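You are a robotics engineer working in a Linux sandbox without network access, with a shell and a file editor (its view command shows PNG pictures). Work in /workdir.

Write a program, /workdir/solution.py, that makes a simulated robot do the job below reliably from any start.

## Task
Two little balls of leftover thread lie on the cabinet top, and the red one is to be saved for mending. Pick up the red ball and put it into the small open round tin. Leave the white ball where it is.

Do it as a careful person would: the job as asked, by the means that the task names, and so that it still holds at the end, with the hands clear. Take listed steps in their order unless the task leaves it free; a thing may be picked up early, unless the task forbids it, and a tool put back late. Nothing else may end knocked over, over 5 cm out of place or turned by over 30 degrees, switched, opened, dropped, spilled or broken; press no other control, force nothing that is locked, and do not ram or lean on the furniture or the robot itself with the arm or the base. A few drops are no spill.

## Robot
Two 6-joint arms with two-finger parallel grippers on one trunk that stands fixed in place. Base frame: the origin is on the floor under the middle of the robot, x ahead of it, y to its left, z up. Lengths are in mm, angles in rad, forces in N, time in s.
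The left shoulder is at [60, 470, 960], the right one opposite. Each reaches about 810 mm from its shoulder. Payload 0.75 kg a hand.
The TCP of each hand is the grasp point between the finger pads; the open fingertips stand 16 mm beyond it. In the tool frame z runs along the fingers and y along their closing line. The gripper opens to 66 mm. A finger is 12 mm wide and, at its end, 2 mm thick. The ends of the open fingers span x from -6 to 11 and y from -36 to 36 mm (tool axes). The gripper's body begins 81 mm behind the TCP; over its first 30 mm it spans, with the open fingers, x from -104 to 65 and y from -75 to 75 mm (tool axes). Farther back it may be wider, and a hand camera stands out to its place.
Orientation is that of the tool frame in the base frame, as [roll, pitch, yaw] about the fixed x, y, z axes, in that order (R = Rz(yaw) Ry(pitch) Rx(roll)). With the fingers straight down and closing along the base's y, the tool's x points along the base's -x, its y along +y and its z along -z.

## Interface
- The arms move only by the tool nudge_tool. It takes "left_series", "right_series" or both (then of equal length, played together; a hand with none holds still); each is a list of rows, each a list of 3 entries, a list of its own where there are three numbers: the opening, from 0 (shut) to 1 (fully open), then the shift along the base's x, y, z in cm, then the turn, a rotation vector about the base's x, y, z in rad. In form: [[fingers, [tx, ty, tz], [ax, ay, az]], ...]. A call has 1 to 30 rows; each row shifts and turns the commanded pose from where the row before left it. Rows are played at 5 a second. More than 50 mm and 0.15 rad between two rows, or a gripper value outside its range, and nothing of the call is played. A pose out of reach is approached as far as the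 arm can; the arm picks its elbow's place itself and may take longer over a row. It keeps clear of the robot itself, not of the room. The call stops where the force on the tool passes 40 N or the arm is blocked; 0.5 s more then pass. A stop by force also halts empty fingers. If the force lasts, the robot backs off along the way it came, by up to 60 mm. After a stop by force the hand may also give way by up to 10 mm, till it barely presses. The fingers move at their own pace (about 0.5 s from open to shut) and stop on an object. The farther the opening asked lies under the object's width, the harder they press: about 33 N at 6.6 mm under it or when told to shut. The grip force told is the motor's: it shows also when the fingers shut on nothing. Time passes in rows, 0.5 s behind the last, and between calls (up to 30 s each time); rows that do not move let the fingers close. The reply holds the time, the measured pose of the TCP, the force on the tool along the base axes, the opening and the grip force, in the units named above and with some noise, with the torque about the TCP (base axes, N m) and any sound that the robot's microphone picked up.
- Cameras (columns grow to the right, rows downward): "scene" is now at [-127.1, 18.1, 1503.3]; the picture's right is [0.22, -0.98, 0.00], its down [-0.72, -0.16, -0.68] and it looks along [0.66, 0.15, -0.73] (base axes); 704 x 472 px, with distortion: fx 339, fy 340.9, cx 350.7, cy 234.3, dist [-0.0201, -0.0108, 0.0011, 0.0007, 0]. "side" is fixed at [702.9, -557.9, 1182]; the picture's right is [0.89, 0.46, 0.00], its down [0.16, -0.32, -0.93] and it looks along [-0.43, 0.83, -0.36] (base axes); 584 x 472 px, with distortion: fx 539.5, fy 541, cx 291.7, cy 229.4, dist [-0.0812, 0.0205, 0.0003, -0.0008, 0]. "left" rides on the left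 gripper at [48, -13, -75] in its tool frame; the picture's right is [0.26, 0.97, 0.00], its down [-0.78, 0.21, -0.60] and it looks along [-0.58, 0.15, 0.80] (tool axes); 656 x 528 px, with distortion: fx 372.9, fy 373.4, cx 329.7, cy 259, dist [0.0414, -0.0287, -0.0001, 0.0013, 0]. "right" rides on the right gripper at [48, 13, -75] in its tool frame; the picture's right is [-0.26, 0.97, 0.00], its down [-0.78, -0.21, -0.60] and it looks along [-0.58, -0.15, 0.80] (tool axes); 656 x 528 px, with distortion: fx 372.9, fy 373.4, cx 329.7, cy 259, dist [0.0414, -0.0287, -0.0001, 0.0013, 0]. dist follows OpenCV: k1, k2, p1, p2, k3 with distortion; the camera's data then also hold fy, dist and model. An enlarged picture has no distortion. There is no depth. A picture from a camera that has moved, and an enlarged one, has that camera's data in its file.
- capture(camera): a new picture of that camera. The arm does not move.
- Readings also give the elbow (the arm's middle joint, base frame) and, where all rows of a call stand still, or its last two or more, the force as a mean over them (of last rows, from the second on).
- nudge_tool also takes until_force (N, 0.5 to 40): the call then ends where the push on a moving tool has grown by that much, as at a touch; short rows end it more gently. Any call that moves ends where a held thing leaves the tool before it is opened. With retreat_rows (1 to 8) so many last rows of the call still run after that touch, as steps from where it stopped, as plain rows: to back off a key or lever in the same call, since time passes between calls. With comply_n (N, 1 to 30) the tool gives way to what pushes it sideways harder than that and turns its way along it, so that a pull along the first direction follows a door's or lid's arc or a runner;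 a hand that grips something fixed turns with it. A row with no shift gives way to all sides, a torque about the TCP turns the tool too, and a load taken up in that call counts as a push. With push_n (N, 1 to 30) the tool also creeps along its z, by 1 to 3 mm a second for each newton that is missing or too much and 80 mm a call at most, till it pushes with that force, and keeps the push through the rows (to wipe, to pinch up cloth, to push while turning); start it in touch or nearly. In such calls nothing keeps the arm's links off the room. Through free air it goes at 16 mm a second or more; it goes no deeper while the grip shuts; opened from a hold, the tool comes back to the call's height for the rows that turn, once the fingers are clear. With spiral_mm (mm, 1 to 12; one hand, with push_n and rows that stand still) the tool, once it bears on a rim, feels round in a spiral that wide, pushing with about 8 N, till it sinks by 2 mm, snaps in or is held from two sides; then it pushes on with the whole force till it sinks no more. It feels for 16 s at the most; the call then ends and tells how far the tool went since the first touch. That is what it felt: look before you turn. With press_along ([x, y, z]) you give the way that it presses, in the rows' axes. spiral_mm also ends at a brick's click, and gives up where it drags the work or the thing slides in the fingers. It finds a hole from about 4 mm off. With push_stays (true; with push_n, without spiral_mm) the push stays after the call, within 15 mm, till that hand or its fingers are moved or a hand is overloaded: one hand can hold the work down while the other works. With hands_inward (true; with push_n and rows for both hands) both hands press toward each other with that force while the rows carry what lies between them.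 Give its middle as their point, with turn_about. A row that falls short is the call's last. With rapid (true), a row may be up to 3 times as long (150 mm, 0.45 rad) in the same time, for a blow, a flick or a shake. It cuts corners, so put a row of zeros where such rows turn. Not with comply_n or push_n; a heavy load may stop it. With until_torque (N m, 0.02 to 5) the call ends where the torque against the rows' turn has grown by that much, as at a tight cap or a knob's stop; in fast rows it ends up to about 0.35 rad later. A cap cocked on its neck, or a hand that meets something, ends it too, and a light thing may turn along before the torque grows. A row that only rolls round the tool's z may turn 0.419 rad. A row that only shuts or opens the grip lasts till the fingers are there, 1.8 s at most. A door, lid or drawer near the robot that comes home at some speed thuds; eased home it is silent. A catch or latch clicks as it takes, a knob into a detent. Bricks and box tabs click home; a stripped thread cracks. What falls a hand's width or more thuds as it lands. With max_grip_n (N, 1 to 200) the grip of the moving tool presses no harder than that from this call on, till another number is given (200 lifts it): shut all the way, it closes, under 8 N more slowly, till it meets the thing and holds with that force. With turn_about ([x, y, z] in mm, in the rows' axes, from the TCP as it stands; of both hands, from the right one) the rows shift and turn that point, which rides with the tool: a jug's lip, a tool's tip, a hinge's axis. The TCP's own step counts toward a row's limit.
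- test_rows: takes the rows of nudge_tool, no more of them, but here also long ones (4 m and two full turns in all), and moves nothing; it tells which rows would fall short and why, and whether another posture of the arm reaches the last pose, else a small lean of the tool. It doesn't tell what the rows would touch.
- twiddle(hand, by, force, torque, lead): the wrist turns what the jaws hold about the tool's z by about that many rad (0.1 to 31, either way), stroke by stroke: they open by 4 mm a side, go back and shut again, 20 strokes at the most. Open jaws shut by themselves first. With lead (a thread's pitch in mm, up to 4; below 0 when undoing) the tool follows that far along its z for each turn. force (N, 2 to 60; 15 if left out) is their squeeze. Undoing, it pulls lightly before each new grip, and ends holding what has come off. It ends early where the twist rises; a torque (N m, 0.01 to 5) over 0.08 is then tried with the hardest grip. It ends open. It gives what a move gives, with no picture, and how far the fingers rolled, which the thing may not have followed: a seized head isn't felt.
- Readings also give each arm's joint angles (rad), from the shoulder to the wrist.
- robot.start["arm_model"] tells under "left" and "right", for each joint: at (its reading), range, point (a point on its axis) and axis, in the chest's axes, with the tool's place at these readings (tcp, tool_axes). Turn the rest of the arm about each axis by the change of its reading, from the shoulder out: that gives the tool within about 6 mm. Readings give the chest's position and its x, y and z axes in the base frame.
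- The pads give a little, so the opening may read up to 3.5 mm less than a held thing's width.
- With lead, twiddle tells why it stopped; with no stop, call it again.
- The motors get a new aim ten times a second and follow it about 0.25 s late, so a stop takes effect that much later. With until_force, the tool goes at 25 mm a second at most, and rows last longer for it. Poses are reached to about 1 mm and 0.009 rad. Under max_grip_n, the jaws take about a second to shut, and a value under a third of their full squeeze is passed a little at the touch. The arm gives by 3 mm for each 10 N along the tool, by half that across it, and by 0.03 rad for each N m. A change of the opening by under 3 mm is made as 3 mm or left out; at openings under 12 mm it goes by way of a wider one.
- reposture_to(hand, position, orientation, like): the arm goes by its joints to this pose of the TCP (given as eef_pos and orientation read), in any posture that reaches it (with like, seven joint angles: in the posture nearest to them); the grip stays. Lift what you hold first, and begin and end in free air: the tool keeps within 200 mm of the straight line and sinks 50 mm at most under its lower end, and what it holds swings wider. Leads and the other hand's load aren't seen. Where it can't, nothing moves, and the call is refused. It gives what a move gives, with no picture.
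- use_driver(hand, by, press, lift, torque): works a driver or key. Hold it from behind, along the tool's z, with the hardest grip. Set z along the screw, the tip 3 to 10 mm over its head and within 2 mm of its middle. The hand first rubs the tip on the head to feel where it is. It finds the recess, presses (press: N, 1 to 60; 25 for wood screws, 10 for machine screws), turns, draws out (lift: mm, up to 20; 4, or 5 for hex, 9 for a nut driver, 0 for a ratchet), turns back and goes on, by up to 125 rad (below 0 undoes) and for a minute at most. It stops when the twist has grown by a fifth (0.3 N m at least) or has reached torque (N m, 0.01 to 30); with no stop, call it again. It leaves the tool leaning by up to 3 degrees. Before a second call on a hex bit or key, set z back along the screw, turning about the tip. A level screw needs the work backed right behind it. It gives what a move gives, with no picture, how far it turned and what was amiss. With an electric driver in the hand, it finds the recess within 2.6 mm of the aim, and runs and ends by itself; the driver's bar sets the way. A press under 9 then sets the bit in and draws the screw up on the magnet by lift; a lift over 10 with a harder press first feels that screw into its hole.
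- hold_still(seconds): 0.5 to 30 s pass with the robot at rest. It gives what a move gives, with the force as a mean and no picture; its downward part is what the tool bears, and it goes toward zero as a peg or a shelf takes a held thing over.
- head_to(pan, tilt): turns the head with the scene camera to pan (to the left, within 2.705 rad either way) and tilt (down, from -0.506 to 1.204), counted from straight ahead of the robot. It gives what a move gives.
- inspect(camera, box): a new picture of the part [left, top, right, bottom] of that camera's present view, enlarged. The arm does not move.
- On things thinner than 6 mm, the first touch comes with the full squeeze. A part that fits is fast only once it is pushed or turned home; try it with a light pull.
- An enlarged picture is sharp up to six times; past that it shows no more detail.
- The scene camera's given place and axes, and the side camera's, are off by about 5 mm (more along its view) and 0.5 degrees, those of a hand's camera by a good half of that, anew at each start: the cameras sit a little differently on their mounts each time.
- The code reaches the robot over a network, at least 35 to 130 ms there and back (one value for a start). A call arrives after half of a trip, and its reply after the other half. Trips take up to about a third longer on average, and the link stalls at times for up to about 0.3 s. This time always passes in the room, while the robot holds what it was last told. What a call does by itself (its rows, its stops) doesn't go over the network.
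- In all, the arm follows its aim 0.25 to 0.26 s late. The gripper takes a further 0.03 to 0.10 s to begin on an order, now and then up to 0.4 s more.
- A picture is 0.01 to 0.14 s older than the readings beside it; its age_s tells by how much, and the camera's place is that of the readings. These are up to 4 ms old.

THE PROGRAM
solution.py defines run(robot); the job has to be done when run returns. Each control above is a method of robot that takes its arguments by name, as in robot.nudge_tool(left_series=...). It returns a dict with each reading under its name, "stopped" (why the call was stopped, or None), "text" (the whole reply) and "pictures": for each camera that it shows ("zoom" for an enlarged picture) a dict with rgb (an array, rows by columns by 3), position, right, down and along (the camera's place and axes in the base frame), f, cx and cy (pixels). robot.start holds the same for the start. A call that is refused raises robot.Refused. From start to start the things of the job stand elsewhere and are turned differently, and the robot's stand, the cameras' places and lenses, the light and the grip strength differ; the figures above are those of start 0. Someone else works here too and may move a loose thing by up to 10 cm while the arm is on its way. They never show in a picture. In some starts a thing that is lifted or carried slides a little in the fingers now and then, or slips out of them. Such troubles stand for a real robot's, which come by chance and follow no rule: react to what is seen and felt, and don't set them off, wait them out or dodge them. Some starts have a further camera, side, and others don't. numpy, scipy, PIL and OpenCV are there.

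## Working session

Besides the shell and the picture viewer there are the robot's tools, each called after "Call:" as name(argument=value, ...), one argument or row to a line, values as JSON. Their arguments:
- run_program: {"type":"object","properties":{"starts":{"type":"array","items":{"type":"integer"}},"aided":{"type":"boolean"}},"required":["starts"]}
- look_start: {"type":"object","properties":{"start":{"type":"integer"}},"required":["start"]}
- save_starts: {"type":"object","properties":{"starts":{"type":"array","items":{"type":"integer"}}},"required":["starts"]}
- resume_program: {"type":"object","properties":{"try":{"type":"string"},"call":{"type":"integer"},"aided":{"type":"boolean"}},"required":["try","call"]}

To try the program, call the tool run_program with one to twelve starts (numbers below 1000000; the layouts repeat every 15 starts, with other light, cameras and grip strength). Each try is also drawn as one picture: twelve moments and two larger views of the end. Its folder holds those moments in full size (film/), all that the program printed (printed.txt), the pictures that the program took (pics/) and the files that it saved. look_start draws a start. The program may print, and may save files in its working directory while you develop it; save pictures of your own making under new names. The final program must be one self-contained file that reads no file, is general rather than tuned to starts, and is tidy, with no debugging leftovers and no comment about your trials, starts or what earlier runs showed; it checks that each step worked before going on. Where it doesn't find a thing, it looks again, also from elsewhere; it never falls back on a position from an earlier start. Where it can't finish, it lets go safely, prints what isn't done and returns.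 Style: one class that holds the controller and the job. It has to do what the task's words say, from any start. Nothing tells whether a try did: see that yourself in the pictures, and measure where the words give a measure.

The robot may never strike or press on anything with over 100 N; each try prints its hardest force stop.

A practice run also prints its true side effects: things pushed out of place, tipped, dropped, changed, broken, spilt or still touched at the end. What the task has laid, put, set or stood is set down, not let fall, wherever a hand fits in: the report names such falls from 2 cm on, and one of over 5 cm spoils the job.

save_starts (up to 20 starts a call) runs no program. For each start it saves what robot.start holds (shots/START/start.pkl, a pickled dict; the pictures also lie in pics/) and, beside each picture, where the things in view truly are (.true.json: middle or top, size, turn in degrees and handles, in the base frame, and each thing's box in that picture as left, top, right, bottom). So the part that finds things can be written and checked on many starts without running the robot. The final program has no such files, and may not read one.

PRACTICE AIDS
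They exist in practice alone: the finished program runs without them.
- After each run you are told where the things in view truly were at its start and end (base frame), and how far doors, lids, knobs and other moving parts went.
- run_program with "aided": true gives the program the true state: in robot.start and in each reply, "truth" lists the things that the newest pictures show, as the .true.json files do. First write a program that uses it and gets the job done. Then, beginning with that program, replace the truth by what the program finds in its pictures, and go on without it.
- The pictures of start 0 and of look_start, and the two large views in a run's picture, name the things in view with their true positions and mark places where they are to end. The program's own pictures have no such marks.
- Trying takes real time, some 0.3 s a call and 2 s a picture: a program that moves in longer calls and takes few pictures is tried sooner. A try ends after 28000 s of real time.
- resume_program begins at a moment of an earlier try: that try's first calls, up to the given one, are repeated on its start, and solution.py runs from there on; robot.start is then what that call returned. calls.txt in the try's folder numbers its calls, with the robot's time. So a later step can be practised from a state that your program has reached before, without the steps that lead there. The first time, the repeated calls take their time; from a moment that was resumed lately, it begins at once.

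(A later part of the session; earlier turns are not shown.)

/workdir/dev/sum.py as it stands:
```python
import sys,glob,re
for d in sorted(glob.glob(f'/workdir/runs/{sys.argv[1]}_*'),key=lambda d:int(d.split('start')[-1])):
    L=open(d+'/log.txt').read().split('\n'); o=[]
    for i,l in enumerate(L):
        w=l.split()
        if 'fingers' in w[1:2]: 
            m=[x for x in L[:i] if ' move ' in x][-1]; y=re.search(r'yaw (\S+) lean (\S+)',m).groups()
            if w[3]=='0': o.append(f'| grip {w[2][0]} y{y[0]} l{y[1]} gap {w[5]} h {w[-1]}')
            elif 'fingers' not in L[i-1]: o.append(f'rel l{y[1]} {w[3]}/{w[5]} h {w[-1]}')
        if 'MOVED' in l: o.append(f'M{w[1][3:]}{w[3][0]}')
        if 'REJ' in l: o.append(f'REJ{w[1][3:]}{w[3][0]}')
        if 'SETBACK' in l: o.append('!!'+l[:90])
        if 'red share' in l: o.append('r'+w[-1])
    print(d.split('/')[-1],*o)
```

View /workdir/runs/010_start105/film.png

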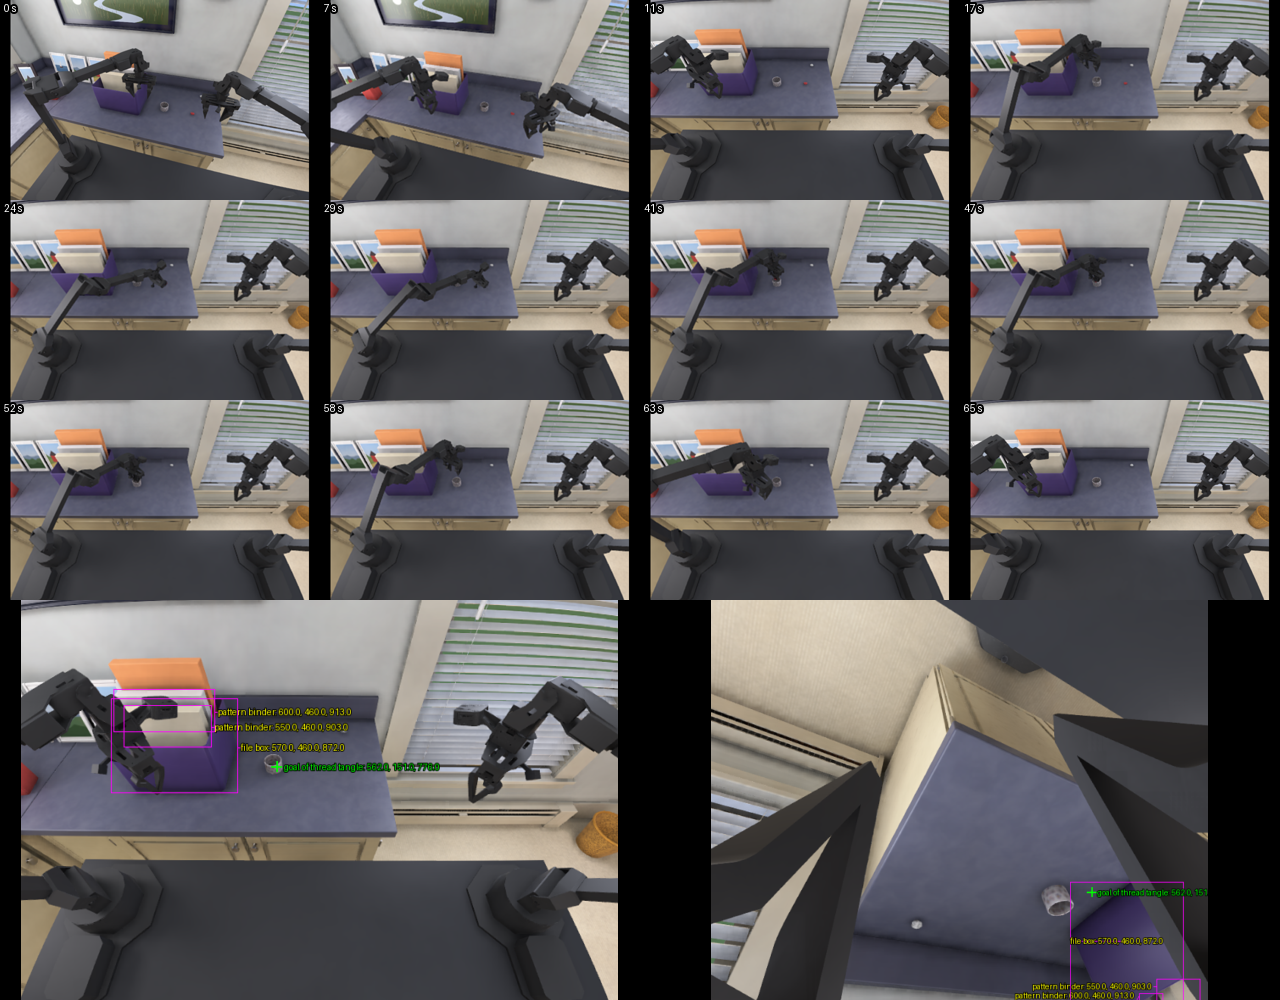

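Call:
run_program(
  starts=[4711,12345,27182,31415,58008,99991,123457,246802,555551,700003,864209,999983],
)

```text
start 4711: the program ran to its end; ended at 59 s after 45 calls; force stops 0; side effects: none; picture: runs/011_start4711/film.png
truly, at the start (base frame, mm): thread tangle middle [426.0, 54.0, 779.0], turned -162.0 degrees; snap tin top [427.0, 229.0, 776.0], turned -49.0 degrees; pattern binder middle [550.0, 460.0, 903.0], turned -90.0 degrees; thread tangle middle [433.0, -110.0, 779.0], turned -90.0 degrees; pattern binder middle [600.0, 460.0, 913.0], turned -90.0 degrees; snap tin middle [427.0, 229.0, 792.0], turned -49.0 degrees; pattern binder middle [650.0, 460.0, 948.0], turned -90.0 degrees; file box middle [570.0, 460.0, 872.0], turned -90.0 degrees
truly, at the end (base frame, mm): thread tangle middle [425.0, 231.0, 783.0], turned -164.0 degrees; snap tin top [427.0, 229.0, 776.0], turned -49.0 degrees; snap tin middle [427.0, 229.0, 792.0], turned -49.0 degrees; pattern binder middle [550.0, 460.0, 903.0], turned -90.0 degrees; thread tangle middle [433.0, -110.0, 779.0], turned -90.0 degrees; pattern binder middle [600.0, 460.0, 913.0], turned -90.0 degrees; file box middle [570.0, 460.0, 872.0], turned -90.0 degrees
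truly, parts that move: right credenza door turns from 0 (shut) to 105 (open) degrees: 0 at the start, 0 to 0 on the way, 0 at the end
Done: the red ball lies in the tin.

start 12345: the program ran to its end; ended at 113 s after 73 calls; force stops 0; side effects: none; picture: runs/011_start12345/film.png
truly, at the start (base frame, mm): thread tangle middle [562.0, -55.0, 779.0], turned 164.0 degrees; snap tin top [565.0, 150.0, 776.0], turned 10.0 degrees; snap tin middle [565.0, 150.0, 792.0], turned 10.0 degrees; pattern binder middle [550.0, 460.0, 903.0], turned -90.0 degrees; pattern binder middle [600.0, 460.0, 913.0], turned -90.0 degrees; file box middle [570.0, 460.0, 872.0], turned -90.0 degrees; pattern binder middle [650.0, 460.0, 948.0], turned -90.0 degrees
truly, at the end (base frame, mm): thread tangle middle [564.0, 150.0, 783.0], turned -146.0 degrees; snap tin top [563.0, 151.0, 776.0], turned 11.0 degrees; pattern binder middle [550.0, 460.0, 903.0], turned -90.0 degrees; pattern binder middle [600.0, 460.0, 913.0], turned -90.0 degrees; file box middle [570.0, 460.0, 872.0], turned -90.0 degrees
truly, parts that move: right credenza door turns from 0 (shut) to 105 (open) degrees: 0 at the start, 0 to 0 on the way, 0 at the end
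Done: the red ball lies in the tin.

start 27182: the program ran to its end; ended at 59 s after 41 calls; force stops 0; side effects: none; picture: runs/011_start27182/film.png
truly, at the start (base frame, mm): thread tangle middle [427.0, -112.0, 779.0], turned 171.0 degrees; snap tin top [505.0, -151.0, 776.0], turned -102.0 degrees; snap tin middle [505.0, -151.0, 792.0], turned -102.0 degrees; thread tangle middle [580.0, -279.0, 779.0], turned -90.0 degrees
truly, at the end (base frame, mm): thread tangle middle [503.0, -153.0, 783.0], turned 110.0 degrees; snap tin top [505.0, -151.0, 776.0], turned -102.0 degrees; pattern binder middle [500.0, 410.0, 903.0], turned -90.0 degrees; pattern binder middle [550.0, 410.0, 913.0], turned -90.0 degrees; file box middle [520.0, 410.0, 872.0], turned -90.0 degrees; pattern binder middle [600.0, 410.0, 948.0], turned -90.0 degrees; snap tin middle [505.0, -151.0, 792.0], turned -102.0 degrees
truly, parts that move: right credenza door turns from 0 (shut) to 105 (open) degrees: 0 at the start, 0 to 0 on the way, 0 at the end
Done: the red ball lies in the tin.

start 31415: the program ran to its end; ended at 57 s after 41 calls; force stops 0; side effects: none; picture: runs/011_start31415/film.png
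truly, at the start (base frame, mm): thread tangle middle [426.0, -166.0, 779.0], turned -9.0 degrees; snap tin top [432.0, -71.0, 776.0], turned 41.0 degrees; snap tin middle [432.0, -71.0, 792.0], turned 41.0 degrees; thread tangle middle [580.0, -237.0, 779.0], turned -90.0 degrees
truly, at the end (base frame, mm): thread tangle middle [430.0, -72.0, 783.0], turned -62.0 degrees; snap tin top [432.0, -71.0, 776.0], turned 42.0 degrees; pattern binder middle [500.0, 460.0, 903.0], turned -90.0 degrees; pattern binder middle [550.0, 460.0, 913.0], turned -90.0 degrees; file box middle [520.0, 460.0, 872.0], turned -90.0 degrees; pattern binder middle [600.0, 460.0, 948.0], turned -90.0 degrees; snap tin middle [432.0, -71.0, 792.0], turned 42.0 degrees
truly, parts that move: right credenza door turns from 0 (shut) to 105 (open) degrees: 0 at the start, 0 to 0 on the way, 0 at the end
Done: the red ball lies in the tin.

start 58008: the program ran to its end; ended at 62 s after 40 calls; force stops 0; side effects: none; picture: runs/011_start58008/film.png
truly, at the start (base frame, mm): thread tangle middle [300.0, -155.0, 779.0], turned 39.0 degrees; snap tin top [247.0, 57.0, 776.0], turned 142.0 degrees; snap tin middle [247.0, 57.0, 792.0], turned 142.0 degrees; thread tangle middle [366.0, -110.0, 779.0], turned -90.0 degrees
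truly, at the end (base frame, mm): thread tangle middle [245.0, 55.0, 783.0], turned -75.0 degrees; snap tin top [247.0, 56.0, 776.0], turned 142.0 degrees; pattern binder middle [450.0, 460.0, 903.0], turned -90.0 degrees; pattern binder middle [500.0, 460.0, 913.0], turned -90.0 degrees; file box middle [470.0, 460.0, 872.0], turned -90.0 degrees; pattern binder middle [550.0, 460.0, 948.0], turned -90.0 degrees; thread tangle middle [366.0, -110.0, 779.0], turned -90.0 degrees; snap tin middle [247.0, 56.0, 792.0], turned 142.0 degrees
truly, parts that move: right credenza door turns from 0 (shut) to 105 (open) degrees: 0 at the start, 0 to 0 on the way, 0 at the end
Done: the red ball lies in the tin.

start 99991: the program ran to its end; ended at 59 s after 41 calls; force stops 0; side effects: none; picture: runs/011_start99991/film.png
truly, at the start (base frame, mm): thread tangle middle [426.0, 54.0, 779.0], turned -162.0 degrees; snap tin top [427.0, 229.0, 776.0], turned -49.0 degrees; pattern binder middle [550.0, 460.0, 903.0], turned -90.0 degrees; pattern binder middle [600.0, 460.0, 913.0], turned -90.0 degrees; snap tin middle [427.0, 229.0, 792.0], turned -49.0 degrees; pattern binder middle [650.0, 460.0, 948.0], turned -90.0 degrees; file box middle [570.0, 460.0, 872.0], turned -90.0 degrees; thread tangle middle [433.0, -110.0, 779.0], turned -90.0 degrees
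truly, at the end (base frame, mm): thread tangle middle [422.0, 239.0, 783.0], turned 174.0 degrees; snap tin top [427.0, 229.0, 776.0], turned -49.0 degrees; snap tin middle [427.0, 229.0, 792.0], turned -49.0 degrees; pattern binder middle [550.0, 460.0, 903.0], turned -90.0 degrees; thread tangle middle [433.0, -110.0, 779.0], turned -90.0 degrees; pattern binder middle [600.0, 460.0, 913.0], turned -90.0 degrees; file box middle [570.0, 460.0, 872.0], turned -90.0 degrees
truly, parts that move: right credenza door turns from 0 (shut) to 105 (open) degrees: 0 at the start, 0 to 0 on the way, 0 at the end
Done: the red ball lies in the tin.

start 123457: the program ran to its end; ended at 61 s after 42 calls; force stops 0; side effects: none; picture: runs/011_start123457/film.png
truly, at the start (base frame, mm): thread tangle middle [539.0, 108.0, 779.0], turned -13.0 degrees; snap tin top [405.0, 235.0, 776.0], turned -81.0 degrees; pattern binder middle [550.0, 460.0, 903.0], turned -90.0 degrees; pattern binder middle [600.0, 460.0, 913.0], turned -90.0 degrees; file box middle [570.0, 460.0, 872.0], turned -90.0 degrees; pattern binder middle [650.0, 460.0, 948.0], turned -90.0 degrees; snap tin middle [405.0, 235.0, 792.0], turned -81.0 degrees; thread tangle middle [630.0, 18.0, 779.0], turned -90.0 degrees
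truly, at the end (base frame, mm): thread tangle middle [404.0, 240.0, 783.0], turned -11.0 degrees; snap tin top [406.0, 237.0, 776.0], turned -81.0 degrees; snap tin middle [406.0, 237.0, 792.0], turned -81.0 degrees; pattern binder middle [550.0, 460.0, 903.0], turned -90.0 degrees; pattern binder middle [600.0, 460.0, 913.0], turned -90.0 degrees; file box middle [570.0, 460.0, 872.0], turned -90.0 degrees
truly, parts that move: right credenza door turns from 0 (shut) to 105 (open) degrees: 0 at the start, 0 to 0 on the way, 0 at the end
Done: the red ball lies in the tin.

start 246802: the program ran to its end; ended at 59 s after 44 calls; force stops 0; side effects: none; picture: runs/011_start246802/film.png
truly, at the start (base frame, mm): thread tangle middle [539.0, 108.0, 779.0], turned -13.0 degrees; snap tin top [405.0, 235.0, 776.0], turned -81.0 degrees; pattern binder middle [550.0, 460.0, 903.0], turned -90.0 degrees; pattern binder middle [600.0, 460.0, 913.0], turned -90.0 degrees; snap tin middle [405.0, 235.0, 792.0], turned -81.0 degrees; file box middle [570.0, 460.0, 872.0], turned -90.0 degrees; pattern binder middle [650.0, 460.0, 948.0], turned -90.0 degrees; thread tangle middle [630.0, 18.0, 779.0], turned -90.0 degrees
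truly, at the end (base frame, mm): thread tangle middle [402.0, 239.0, 783.0], turned -4.0 degrees; snap tin top [405.0, 235.0, 776.0], turned -81.0 degrees; snap tin middle [405.0, 235.0, 792.0], turned -81.0 degrees; pattern binder middle [550.0, 460.0, 903.0], turned -90.0 degrees; pattern binder middle [600.0, 460.0, 913.0], turned -90.0 degrees; file box middle [570.0, 460.0, 872.0], turned -90.0 degrees
truly, parts that move: right credenza door turns from 0 (shut) to 105 (open) degrees: 0 at the start, 0 to 0 on the way, 0 at the end
Done: the red ball lies in the tin.

start 555551: the program ran to its end; ended at 58 s after 40 calls; force stops 0; side effects: none; picture: runs/011_start555551/film.png
truly, at the start (base frame, mm): thread tangle middle [622.0, -150.0, 779.0], turned -90.0 degrees; snap tin top [528.0, -13.0, 776.0], turned -36.0 degrees; snap tin middle [528.0, -13.0, 792.0], turned -36.0 degrees; pattern binder middle [500.0, 360.0, 903.0], turned -90.0 degrees; pattern binder middle [550.0, 360.0, 913.0], turned -90.0 degrees; file box middle [520.0, 360.0, 872.0], turned -90.0 degrees; pattern binder middle [600.0, 360.0, 948.0], turned -90.0 degrees
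truly, at the end (base frame, mm): thread tangle middle [533.0, -12.0, 783.0], turned -84.0 degrees; snap tin top [525.0, -16.0, 776.0], turned -36.0 degrees; pattern binder middle [500.0, 360.0, 903.0], turned -90.0 degrees; pattern binder middle [550.0, 360.0, 913.0], turned -90.0 degrees; file box middle [520.0, 360.0, 872.0], turned -90.0 degrees; pattern binder middle [600.0, 360.0, 948.0], turned -90.0 degrees
Done: the red ball lies in the tin.

start 700003: the program ran to its end; ended at 60 s after 42 calls; force stops 0; side effects: none; picture: runs/011_start700003/film.png
truly, at the start (base frame, mm): thread tangle middle [512.0, 3.0, 779.0], turned -91.0 degrees; snap tin top [616.0, 100.0, 776.0], turned -90.0 degrees; pattern binder middle [500.0, 460.0, 903.0], turned -90.0 degrees; snap tin middle [616.0, 100.0, 792.0], turned -90.0 degrees; pattern binder middle [550.0, 460.0, 913.0], turned -90.0 degrees; thread tangle middle [696.0, -110.0, 779.0], turned -90.0 degrees; pattern binder middle [600.0, 460.0, 948.0], turned -90.0 degrees; file box middle [520.0, 460.0, 872.0], turned -90.0 degrees
truly, at the end (base frame, mm): thread tangle middle [618.0, 98.0, 783.0], turned -93.0 degrees; snap tin top [615.0, 100.0, 776.0], turned -89.0 degrees; pattern binder middle [500.0, 460.0, 903.0], turned -90.0 degrees; pattern binder middle [550.0, 460.0, 913.0], turned -90.0 degrees; file box middle [520.0, 460.0, 872.0], turned -90.0 degrees; pattern binder middle [600.0, 460.0, 948.0], turned -90.0 degrees
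truly, parts that move: right credenza door turns from 0 (shut) to 105 (open) degrees: 0 at the start, 0 to 0 on the way, 0 at the end
Done: the red ball lies in the tin.

start 864209: the program ran to its end; ended at 55 s after 40 calls; force stops 0; side effects: none; picture: runs/011_start864209/film.png
truly, at the start (base frame, mm): thread tangle middle [314.0, -111.0, 779.0], turned -85.0 degrees; snap tin top [479.0, -149.0, 776.0], turned 30.0 degrees; thread tangle middle [530.0, -262.0, 779.0], turned -90.0 degrees; snap tin middle [479.0, -149.0, 792.0], turned 30.0 degrees; pattern binder middle [450.0, 410.0, 903.0], turned -90.0 degrees
truly, at the end (base frame, mm): thread tangle middle [477.0, -149.0, 783.0], turned -82.0 degrees; snap tin top [479.0, -149.0, 776.0], turned 30.0 degrees; pattern binder middle [450.0, 410.0, 903.0], turned -90.0 degrees; pattern binder middle [500.0, 410.0, 913.0], turned -90.0 degrees; file box middle [470.0, 410.0, 872.0], turned -90.0 degrees; pattern binder middle [550.0, 410.0, 948.0], turned -90.0 degrees; snap tin middle [479.0, -149.0, 792.0], turned 30.0 degrees; thread tangle middle [530.0, -262.0, 779.0], turned -90.0 degrees
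Done: the red ball lies in the tin.

start 999983: the program ran to its end; ended at 61 s after 42 calls; force stops 0; side effects: none; picture: runs/011_start999983/film.png
truly, at the start (base frame, mm): thread tangle middle [297.0, -128.0, 779.0], turned 108.0 degrees; snap tin top [363.0, 103.0, 776.0], turned -158.0 degrees; snap tin middle [363.0, 103.0, 792.0], turned -158.0 degrees; thread tangle middle [533.0, -160.0, 779.0], turned -90.0 degrees; pattern binder middle [500.0, 410.0, 903.0], turned -90.0 degrees; pattern binder middle [550.0, 410.0, 913.0], turned -90.0 degrees; file box middle [520.0, 410.0, 872.0], turned -90.0 degrees; pattern binder middle [600.0, 410.0, 948.0], turned -90.0 degrees
truly, at the end (base frame, mm): thread tangle middle [369.0, 106.0, 783.0], turned 118.0 degrees; snap tin top [363.0, 103.0, 776.0], turned -158.0 degrees; pattern binder middle [500.0, 410.0, 903.0], turned -90.0 degrees; pattern binder middle [550.0, 410.0, 913.0], turned -90.0 degrees; file box middle [520.0, 410.0, 872.0], turned -90.0 degrees; snap tin middle [363.0, 103.0, 792.0], turned -158.0 degrees; pattern binder middle [600.0, 410.0, 948.0], turned -90.0 degrees
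truly, parts that move: right credenza door turns from 0 (shut) to 105 (open) degrees: 0 at the start, 0 to 0 on the way, 0 at the end
Done: the red ball lies in the tin.
```

```bash
cd /workdir && python3 dev/sum.py 011; cat runs/011_start4711/log.txt; cat runs/011_start555551/log.txt | tail -25
```

```text
011_start4711 | grip l y-60 l-0 gap 20.9 h 2.0 r0.99 rel l-0 25.4/25.1 h 21.7 r0.00 M#13b
011_start12345 | grip r y57 l20 gap 20.4 h 3.4 r0.91 rel l-0 49.5/49.5 h 6.3 M#10b | grip l y-56 l3 gap 22.2 h 0.8 r0.99 rel l6 27.0/26.1 h 21.0 r0.00 M#20b
011_start27182 | grip r y108 l-3 gap 19.9 h 3.3 r0.95 rel l-0 25.1/25.1 h 23.5 r0.00 M#11b
011_start31415 | grip r y85 l-0 gap 18.7 h 1.8 r0.95 rel l-0 23.6/23.5 h 21.6 r0.00 M#11b
011_start58008 | grip r y133 l-0 gap 22.7 h 3.1 r0.98 rel l-0 28.2/28.4 h 22.7 r0.00 M#11b
011_start99991 | grip l y-65 l-0 gap 19.0 h 1.9 r0.81 rel l-0 24.0/24.0 h 20.0 r0.00 M#11b
011_start123457 | grip l y-77 l9 gap 21.1 h 1.5 r1.00 rel l-0 25.5/25.5 h 21.7 r0.00 M#12b
011_start246802 | grip l y-71 l9 gap 19.2 h 3.3 r0.99 rel l-0 25.0/25.6 h 21.4 r0.00 M#13b
011_start555551 | grip r y24 l17 gap 21.0 h 2.9 r0.98 rel l23 26.4/26.2 h 24.2 r0.00 M#11t M#11b
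011_start700003 | grip l y-34 l20 gap 18.7 h 8.7 r0.64 rel l29 23.3/24.1 h 26.6 r0.00 M#12b
011_start864209 | grip r y21 l-0 gap 21.9 h 1.1 r0.99 rel l-0 26.3/26.4 h 19.7 r0.00 M#11b
011_start999983 | grip r y32 l-0 gap 21.2 h 0.8 r0.99 rel l20 26.2/26.2 h 23.6 r0.00 M#11b
   2.4 move l [ 245.   332.8 1040. ] yaw -40 lean -0 d 145 err [-1.5  1.5  4.5] rot 16 gap 66.1 F [8.7, -6.5, 6.3]
   3.8 move l [ 230  330 1080] yaw -40 lean -0 d 38 err [ 0.2  0.4 -0.4] rot 3 gap 66.1 F [1.4, 0.7, -9.8]
   6.2 move r [ 245 -100 1040] yaw 40 lean -0 d 72 err [ 1.8 -1.6  0.9] rot 15 gap 66.1 F [10.1, 17.5, 6.1]
   8.7 move r [ 230 -330 1080] yaw 40 lean -0 d 232 err [-3.  -0.2  7.7] rot 18 gap 66.1 F [8.6, 6.5, 5.2]
  10.1    see#1 scene tin 48 w chi 0.6   [418.7 237.2] top 771.7  
  10.1    see#1 scene ball 1 w chi 0.2   [418.4  63.5] top 771.8  nw 28
  13.2 move l [ 245  100 1040] yaw -40 lean -0 d 234 err [  0.8  -1.6 -12.8] rot 33 gap 66.1 F [-6.9, 16.7, -8.1]
  13.2    see#2 left tin 48 w chi 2.3   [422.6 236.3] top 769.5 hd 7.4 
  13.2    see#2 left ball 1 w chi 0.1   [422.   62.3] top 769.8 hd 6.3 nw 27
  16.4 move l [426.2 231.8 917.6] yaw -56 lean -3 d 249 err [-1.4  1.7  0.1] rot 24 gap 66.1 F [-14.2, 8.1, -0.9]
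  16.4    see#3 left tin 48 w chi 2.4   [429.9 232.8] top 773.6 hd 1.2 
  19.0 move l [429.7  56.  902.6] yaw -60 lean -0 d 180 err [-3.5  2.1 -4.9] rot 6 gap 66.1 F [-20.0, 22.5, -4.7]
  19.0    see#4 left ball 1 w chi 0.9   [430.1  56.4] top 772.4 hd 1.7 nw 29
  20.6 move l [431.7  53.5 856.4] yaw -60 lean -0 d 40 err [0.1 0.1 0.7] rot 5 gap 66.1 F [3.0, -4.7, 5.4]
  20.6    see#5 left ball 1 w chi 0.1   [430.3  56.1] top 771.8 hd 1.7 nw 30
  22.7 move l [431.9  53.3 818.8] yaw -60 lean -0 d 38 err [-0.7  1.7 -0.3] rot 6 gap 66.1 F [-1.5, 2.0, 4.3]
  22.7    see#6 left ball 1 w chi 0.1   [430.2  56.1] top 771.0 hd 1.6 nw 30
  24.6 move l [431.9  53.2 796.4] yaw -60 lean -0 d 21 err [ 0.1  2.1 -1.4] rot 4 gap 50.2 F [-3.7, 4.8, 4.4]
  25.9 move l [431.9  53.2 788.4] yaw -60 lean -0 d 7 err [ 1.  -2.8  1.3] rot 7 gap 50.2 F [-14.8, 16.8, 3.3]
  27.1 move l [431.9  53.2 788.4] yaw -60 lean -0 d 3 err [-0.7 -0.7  1.2] rot 3 gap 50.2 F [19.6, -22.9, -5.3]
  28.1 settled [-1.1 -0.5  0.7]
  31.3 fingers left 0 gap 20.9 force 3.6 tip h 2.0
  32.7 move l [430.7  52.9 812. ] yaw -60 lean 0 d 23 err [ 1.3 -0.9  0. ] rot 6 gap 20.1 F [-4.2, 4.6, -7.7]
  32.7 red share 0.99
  34.5 move l [432.  52. 857.] yaw -60 lean -0 d 45 err [ 1.7 -1.3 -0.5] rot 7 gap 20.1 F [-3.5, 4.8, -8.1]
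  37.2 move l [432.  230.2 863. ] yaw -56 lean -0 d 180 err [ 0.4 -0.9  8.1] rot 6 gap 19.4 F [14.4, -9.7, -1.7]
  37.2    see#8 left tin 34 w chi 0.3   [431.3 231. ] top 770.6 hd 0.8 
  39.2 move l [431.9 230.2 838.6] yaw -56 lean -0 d 32 err [-1.9  2.2 -4.7] rot 11 gap 19.4 F [-2.0, 0.9, 3.9]
  39.2    see#9 left tin 27 w chi 4.4   [431.7 231.2] top 771.2 hd 0.6 
  40.6 move l [432.3 230.4 839.2] yaw -56 lean -0 d 6 err [ 2.9 -1.2  5. ] rot 12 gap 19.4 F [-3.1, 2.7, -9.9]
  40.6    see#10 left tin 30 w chi 0.7   [431.7 231.1] top 771.1 hd 0.5 
  42.0 move l [432.2 230.3 839.1] yaw -56 lean -0 d 6 err [-2.1  0.3 -2.8] rot 10 gap 19.4 F [4.2, -1.2, 6.3]
  42.0    see#11 left tin 26 w chi 2.4   [431.8 231.2] top 771.0 hd 0.5 
  43.8 move l [432.4 230.4 817. ] yaw -56 lean -0 d 19 err [-1.6  0.7 -0.5] rot 7 gap 19.4 F [3.0, -2.5, 5.5]
  45.1 move l [432.4 230.4 809. ] yaw -56 lean -0 d 8 err [-0.8  0.6 -0.3] rot 6 gap 19.4 F [2.1, -1.8, 5.3]
  46.1 settled [-0.8  0.5 -0.3]
  47.5 fingers left 25.4 gap 25.1 force 0.0 tip h 21.7
  48.9 fingers left 21.6 gap 21.3 force 0.0 tip h 21.7
  50.8 move l [431.5 231.1 857. ] yaw -56 lean -0 d 48 err [ 3.9 -2.4  3.2] rot 14 gap 21.3 F [-1.0, 0.3, -8.8]
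  50.8 red share 0.00
  52.9 move l [435.1 229.1 897. ] yaw -56 lean 1 d 37 err [-0.1  0.4  0.1] rot 8 gap 65.7 F [-1.7, 1.6, -10.2]
  54.1 move l [432.4 230.4 919. ] yaw -56 lean -0 d 22 err [0.8 0.1 0.3] rot 7 gap 65.7 F [-2.1, 1.6, -10.0]
  54.1    see#13 left tin 48 w chi 4.1   [431.4 231.2] top 770.6 hd 0.5 
  54.1    see#13 left ball 1 w chi 0.8 MOVED  [429.7 233.3] top 770.6 hd 0.5 nw 28
  57.1 move l [ 245.   230.6 1040. ] yaw -40 lean -0 d 224 err [ 1.4 -1.5  5.3] rot 15 gap 65.7 F [9.1, -9.6, 2.6]
  58.9 move l [ 230  330 1080] yaw -40 lean -0 d 108 err [-0.3 -0.2  2. ] rot 14 gap 65.7 F [8.1, -7.5, 6.1]
  23.6    see#6 right ball 1 w chi 0.0   [ 623.3 -153.7] top 773.2 hd 1.3 nw 103
  25.7 move r [ 620.6 -154.9  800.4] yaw 24 lean 17 d 20 err [-0.9 -0.4 -1. ] rot 3 gap 50.0 F [-26.1, -14.7, 3.7]
  27.1 move r [ 622.7 -153.9  792.7] yaw 24 lean 17 d 7 err [-0.6 -0.  -0.8] rot 2 gap 50.0 F [-28.4, -16.9, 2.6]
  28.1 settled [-0.4 -0.5 -0.3]
  31.1 fingers right 0 gap 21.0 force 4.2 tip h 2.9
  32.5 move r [ 615.7 -157.1  814.5] yaw 24 lean 17 d 23 err [-0.2  0.4 -1.4] rot 3 gap 20.8 F [29.7, 17.4, -4.1]
  32.5 red share 0.98
  35.2 move r [ 602.5 -162.2  859.5] yaw 24 lean 17 d 49 err [2.  1.1 1.5] rot 1 gap 20.4 F [16.6, 9.4, -4.4]
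  37.5 move r [514.3 -26.1 863. ] yaw 33 lean 23 d 162 err [ 2.2  0.5 -0.1] rot 6 gap 20.4 F [-17.1, -19.1, 1.3]
  37.5    see#8 right tin 31 w chi 1.2   [531.  -15.6] top 772.8 hd 0.8 
  39.3 move r [522.2 -21.2 840.4] yaw 33 lean 23 d 23 err [-0.6 -2.   0.9] rot 2 gap 20.4 F [-19.1, -18.6, 2.5]
  39.3    see#9 right tin 24 w chi 2.0   [530.8 -15.6] top 772.5 hd 0.7 
  41.1 move r [529.2 -16.6 819.8] yaw 33 lean 23 d 24 err [-1.8 -0.1 -1. ] rot 6 gap 20.4 F [-21.8, -22.7, 0.6]
  42.5 move r [531.9 -14.9 812.5] yaw 33 lean 23 d 8 err [-0.1 -0.3  0.1] rot 4 gap 20.4 F [-20.1, -20.8, 3.1]
  43.5 settled [-0.2 -0.6  0.1]
  45.2 fingers right 26.4 gap 26.2 force 0.1 tip h 24.2
  46.6 fingers right 22.7 gap 23.3 force 0.1 tip h 24.1
  48.7 move r [515.2 -26.3 858.5] yaw 33 lean 23 d 50 err [2.7 0.5 0. ] rot 4 gap 23.3 F [20.7, 21.2, -3.9]
  48.7 red share 0.00
  50.8 move r [503.5 -34.9 898.5] yaw 33 lean 23 d 43 err [-0.2  2.6  0.7] rot 1 gap 65.9 F [19.4, 20.1, -1.8]
  52.0 move r [495.7 -38.  913.8] yaw 33 lean 23 d 17 err [-0.8  1.   0.5] rot 2 gap 65.9 F [14.6, 16.1, -2.5]
  52.0    see#11 right tin 46 w chi 0.8 MOVED  [527.8 -18.6] top 772.9 hd 0.7 
  52.0    see#11 right ball 1 w chi 0.7 MOVED  [537.8 -13.2] top 772.9 hd 0.7 nw 107
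  55.3 move r [ 245 -100 1040] yaw 40 lean -0 d 287 err [ 3.9  2.  13.2] rot 18 gap 65.9 F [9.6, 15.4, 3.8]
  57.9 move r [ 230 -330 1080] yaw 40 lean -0 d 234 err [-1.9 -1.7  5.8] rot 24 gap 65.9 F [7.7, 8.2, 6.5]
```

```bash
cd /workdir && python3 - <<'E'
import glob,re,numpy as np
np.set_printoptions(precision=1,suppress=True)
rows=[]
for d in sorted(glob.glob('/workdir/runs/00[89]_*')+glob.glob('/workdir/runs/01[01]_*')):
    L=open(d+'/log.txt').read().split('\n')
    for i,l in enumerate(L):
        if 'settled' in l:
            s=np.array(re.search(r'\[(.*?)\]',l)[1].split(),float)
            m=re.search(r'move (.) \[(.*?)\] yaw (\S+) lean (\S+) d (\S+) err \[(.*?)\] rot (\S+) gap (\S+) F (.*)',L[i-1])
            e=np.array(m[6].split(),float); P=np.array(m[2].split(),float)
            reach=np.hypot(P[0]-60,P[1]-(470 if m[1]=='l' else -470))
            rows.append((reach,d[-14:],float(m[4]),m[8],e,s-e,L[i+1].split()[-1],m[9]))
for r in sorted(rows,key=lambda r:r[0]):
    if np.abs(r[5]).max()>1.2: print('%.0f'%r[0],*r[1:])
print(len(rows))
E
cat runs/011_start700003/log.txt | sed -n 10,30p
```

```text
498 s/010_start111 -6.0 50.0 [-0.4 -1.1  0.8] [1.4 1.3 1.7] 5.6 [1.2, 0.8, 5.2]
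511 s/010_start102 -0.0 21.9 [-0.7  0.7  1.1] [ 1.  -0.4  1.8] 25.8 [1.9, -1.6, 5.7]
513 011_start27182 -3.0 49.9 [ 0.3 -1.2 -1.5] [-0.6 -0.2  1.4] 3.3 [2.3, 1.6, 6.2]
523 s/010_start104 -0.0 21.1 [-0.1 -2.1 -0.7] [1.2 0.8 0.9] 23.4 [-5.7, -4.1, 4.5]
546 011_start27182 -0.0 19.1 [-0.9 -0.8 -1.4] [0.  0.2 1.6] 23.5 [-4.4, -2.5, 4.7]
567 uns/009_start8 -0.0 17.8 [ 0.3 -0.8 -0.7] [0.2 1.5 2.5] 6.0 [-16.3, -23.6, 1.8]
581 ns/009_start13 3.0 48.6 [-0.1  0.9 -1. ] [ 0.6 -0.3  1.8] 4.7 [-15.3, 21.8, 4.4]
582 ns/009_start13 3.0 18.8 [-0.9 -0.7 -1. ] [ 0.3 -0.2  2.1] 4.5 [-1.0, -1.2, 7.1]
585 ns/009_start12 3.0 50.0 [ 1.1 -0.9  0.1] [ 0.3 -0.6  1.8] 5.1 [-17.7, 22.6, 2.3]
596 ns/009_start15 6.0 21.5 [-0.7  0.3 -0.9] [ 0.1 -1.7  2.6] 24.2 [-16.3, 11.4, 2.9]
598 s/010_start105 6.0 21.2 [-0.7 -0.2 -1.7] [-0.8  0.4 -1.4] 19.2 [28.4, -18.8, -3.7]
600 uns/009_start8 9.0 50.0 [ 1.3 -1.2 -0.1] [-0.5  1.3 -1.4] 2.0 [-17.6, 26.1, 2.2]
644 ns/009_start11 17.0 50.0 [-0.7 -0.8 -0.5] [0.9 0.7 5.2] 6.0 [-29.5, -16.8, 1.3]
646 s/010_start101 20.0 49.9 [-0.4 -0.3  0.2] [1.8 0.4 2.2] 6.9 [-27.1, -17.0, 2.7]
653 11_start999983 20.0 20.2 [1.9 2.2 5.7] [-0.8 -1.5 -5.3] 23.6 [-4.9, -7.7, -5.9]
655 11_start700003 20.0 50.0 [ 0.5 -0.5 -0.2] [ 0.5 -0.9  3.7] 8.7 [-21.0, 23.2, 2.8]
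656 s/010_start101 23.0 20.7 [-0.3  1.  -0.3] [0.5 1.1 2.6] 26.6 [-22.8, -23.6, 1.7]
716 s/010_start105 40.0 50.0 [ 0.7 -0.9  0.3] [ 1.2 -1.   4.4] 9.4 [-22.2, 24.8, 4.3]
70
  17.7 move l [577.4 135.3 910.9] yaw -33 lean 23 d 351 err [ -5.3   2.3 -11.5] rot 18 gap 66.0 F [-17.7, 9.3, 2.3]
  17.7    see#3 left tin 47 w chi 4.2   [624.5 105.9] top 773.3 hd 2.0 
  20.1 move l [482.9  23.6 897.6] yaw -22 lean 20 d 147 err [0.3 1.2 1.6] rot 18 gap 66.0 F [-16.5, 19.4, -1.7]
  20.1    see#4 left ball 1 w chi 1.3   [521.3   5.3] top 774.1 hd 1.8 nw 102
  21.7 move l [501.6  18.5 856.1] yaw -34 lean 20 d 47 err [-1.3  0.5 -0.8] rot 8 gap 66.0 F [-12.5, 11.9, 2.4]
  21.7    see#5 left ball 1 w chi 1.1   [521.6   3.5] top 773.6 hd 1.5 nw 100
  23.8 move l [512.4   9.6 820.9] yaw -34 lean 20 d 36 err [-0.6  1.6 -0.5] rot 10 gap 66.0 F [-18.2, 18.1, 3.3]
  23.8    see#6 left ball 1 w chi 0.1   [521.4   3.8] top 773.2 hd 1.3 nw 99
  25.6 move l [517.9   6.1 800.4] yaw -34 lean 20 d 21 err [ 0.4 -0.4 -0. ] rot 8 gap 50.0 F [-17.9, 17.2, 3.8]
  27.0 move l [520.2   4.6 792.9] yaw -34 lean 20 d 8 err [ 0.5 -0.5 -0.2] rot 8 gap 50.0 F [-21.0, 23.2, 2.8]
  28.0 settled [ 1.  -1.4  3.5]
  31.2 fingers left 0 gap 18.7 force 9.1 tip h 8.7
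  32.6 move l [516.5   6.4 814.4] yaw -34 lean 20 d 17 err [-1.   3.1 -9.1] rot 13 gap 17.3 F [24.8, -24.5, -5.0]
  32.6 red share 0.64
  34.6 move l [499.2  20.2 859.4] yaw -34 lean 20 d 58 err [ 1.9 -3.  -0.2] rot 4 gap 17.3 F [20.6, -21.5, -3.5]
  36.6 move l [604.2 115.1 861.5] yaw -33 lean 29 d 142 err [-2.5  0.6 -3.4] rot 9 gap 17.3 F [6.9, -4.8, 4.3]
  36.6    see#8 left tin 27 w chi 1.7   [625.3 101.7] top 771.6 hd 0.9 
  38.4 move l [614.1 109.  838.8] yaw -33 lean 29 d 23 err [ 0.6 -0.1  6.1] rot 8 gap 17.3 F [-16.9, 10.9, 2.6]
  38.4    see#9 left tin 28 w chi 2.1   [625.1 101.8] top 770.7 hd 0.7 
  39.8 move l [613.8 109.2 837.9] yaw -33 lean 29 d 6 err [-1.   1.  -1.8] rot 3 gap 17.3 F [-1.1, 1.2, 5.3]
  39.8    see#10 left tin 26 w chi 5.0   [625.6 102.2] top 767.7 hd 0.6 
```

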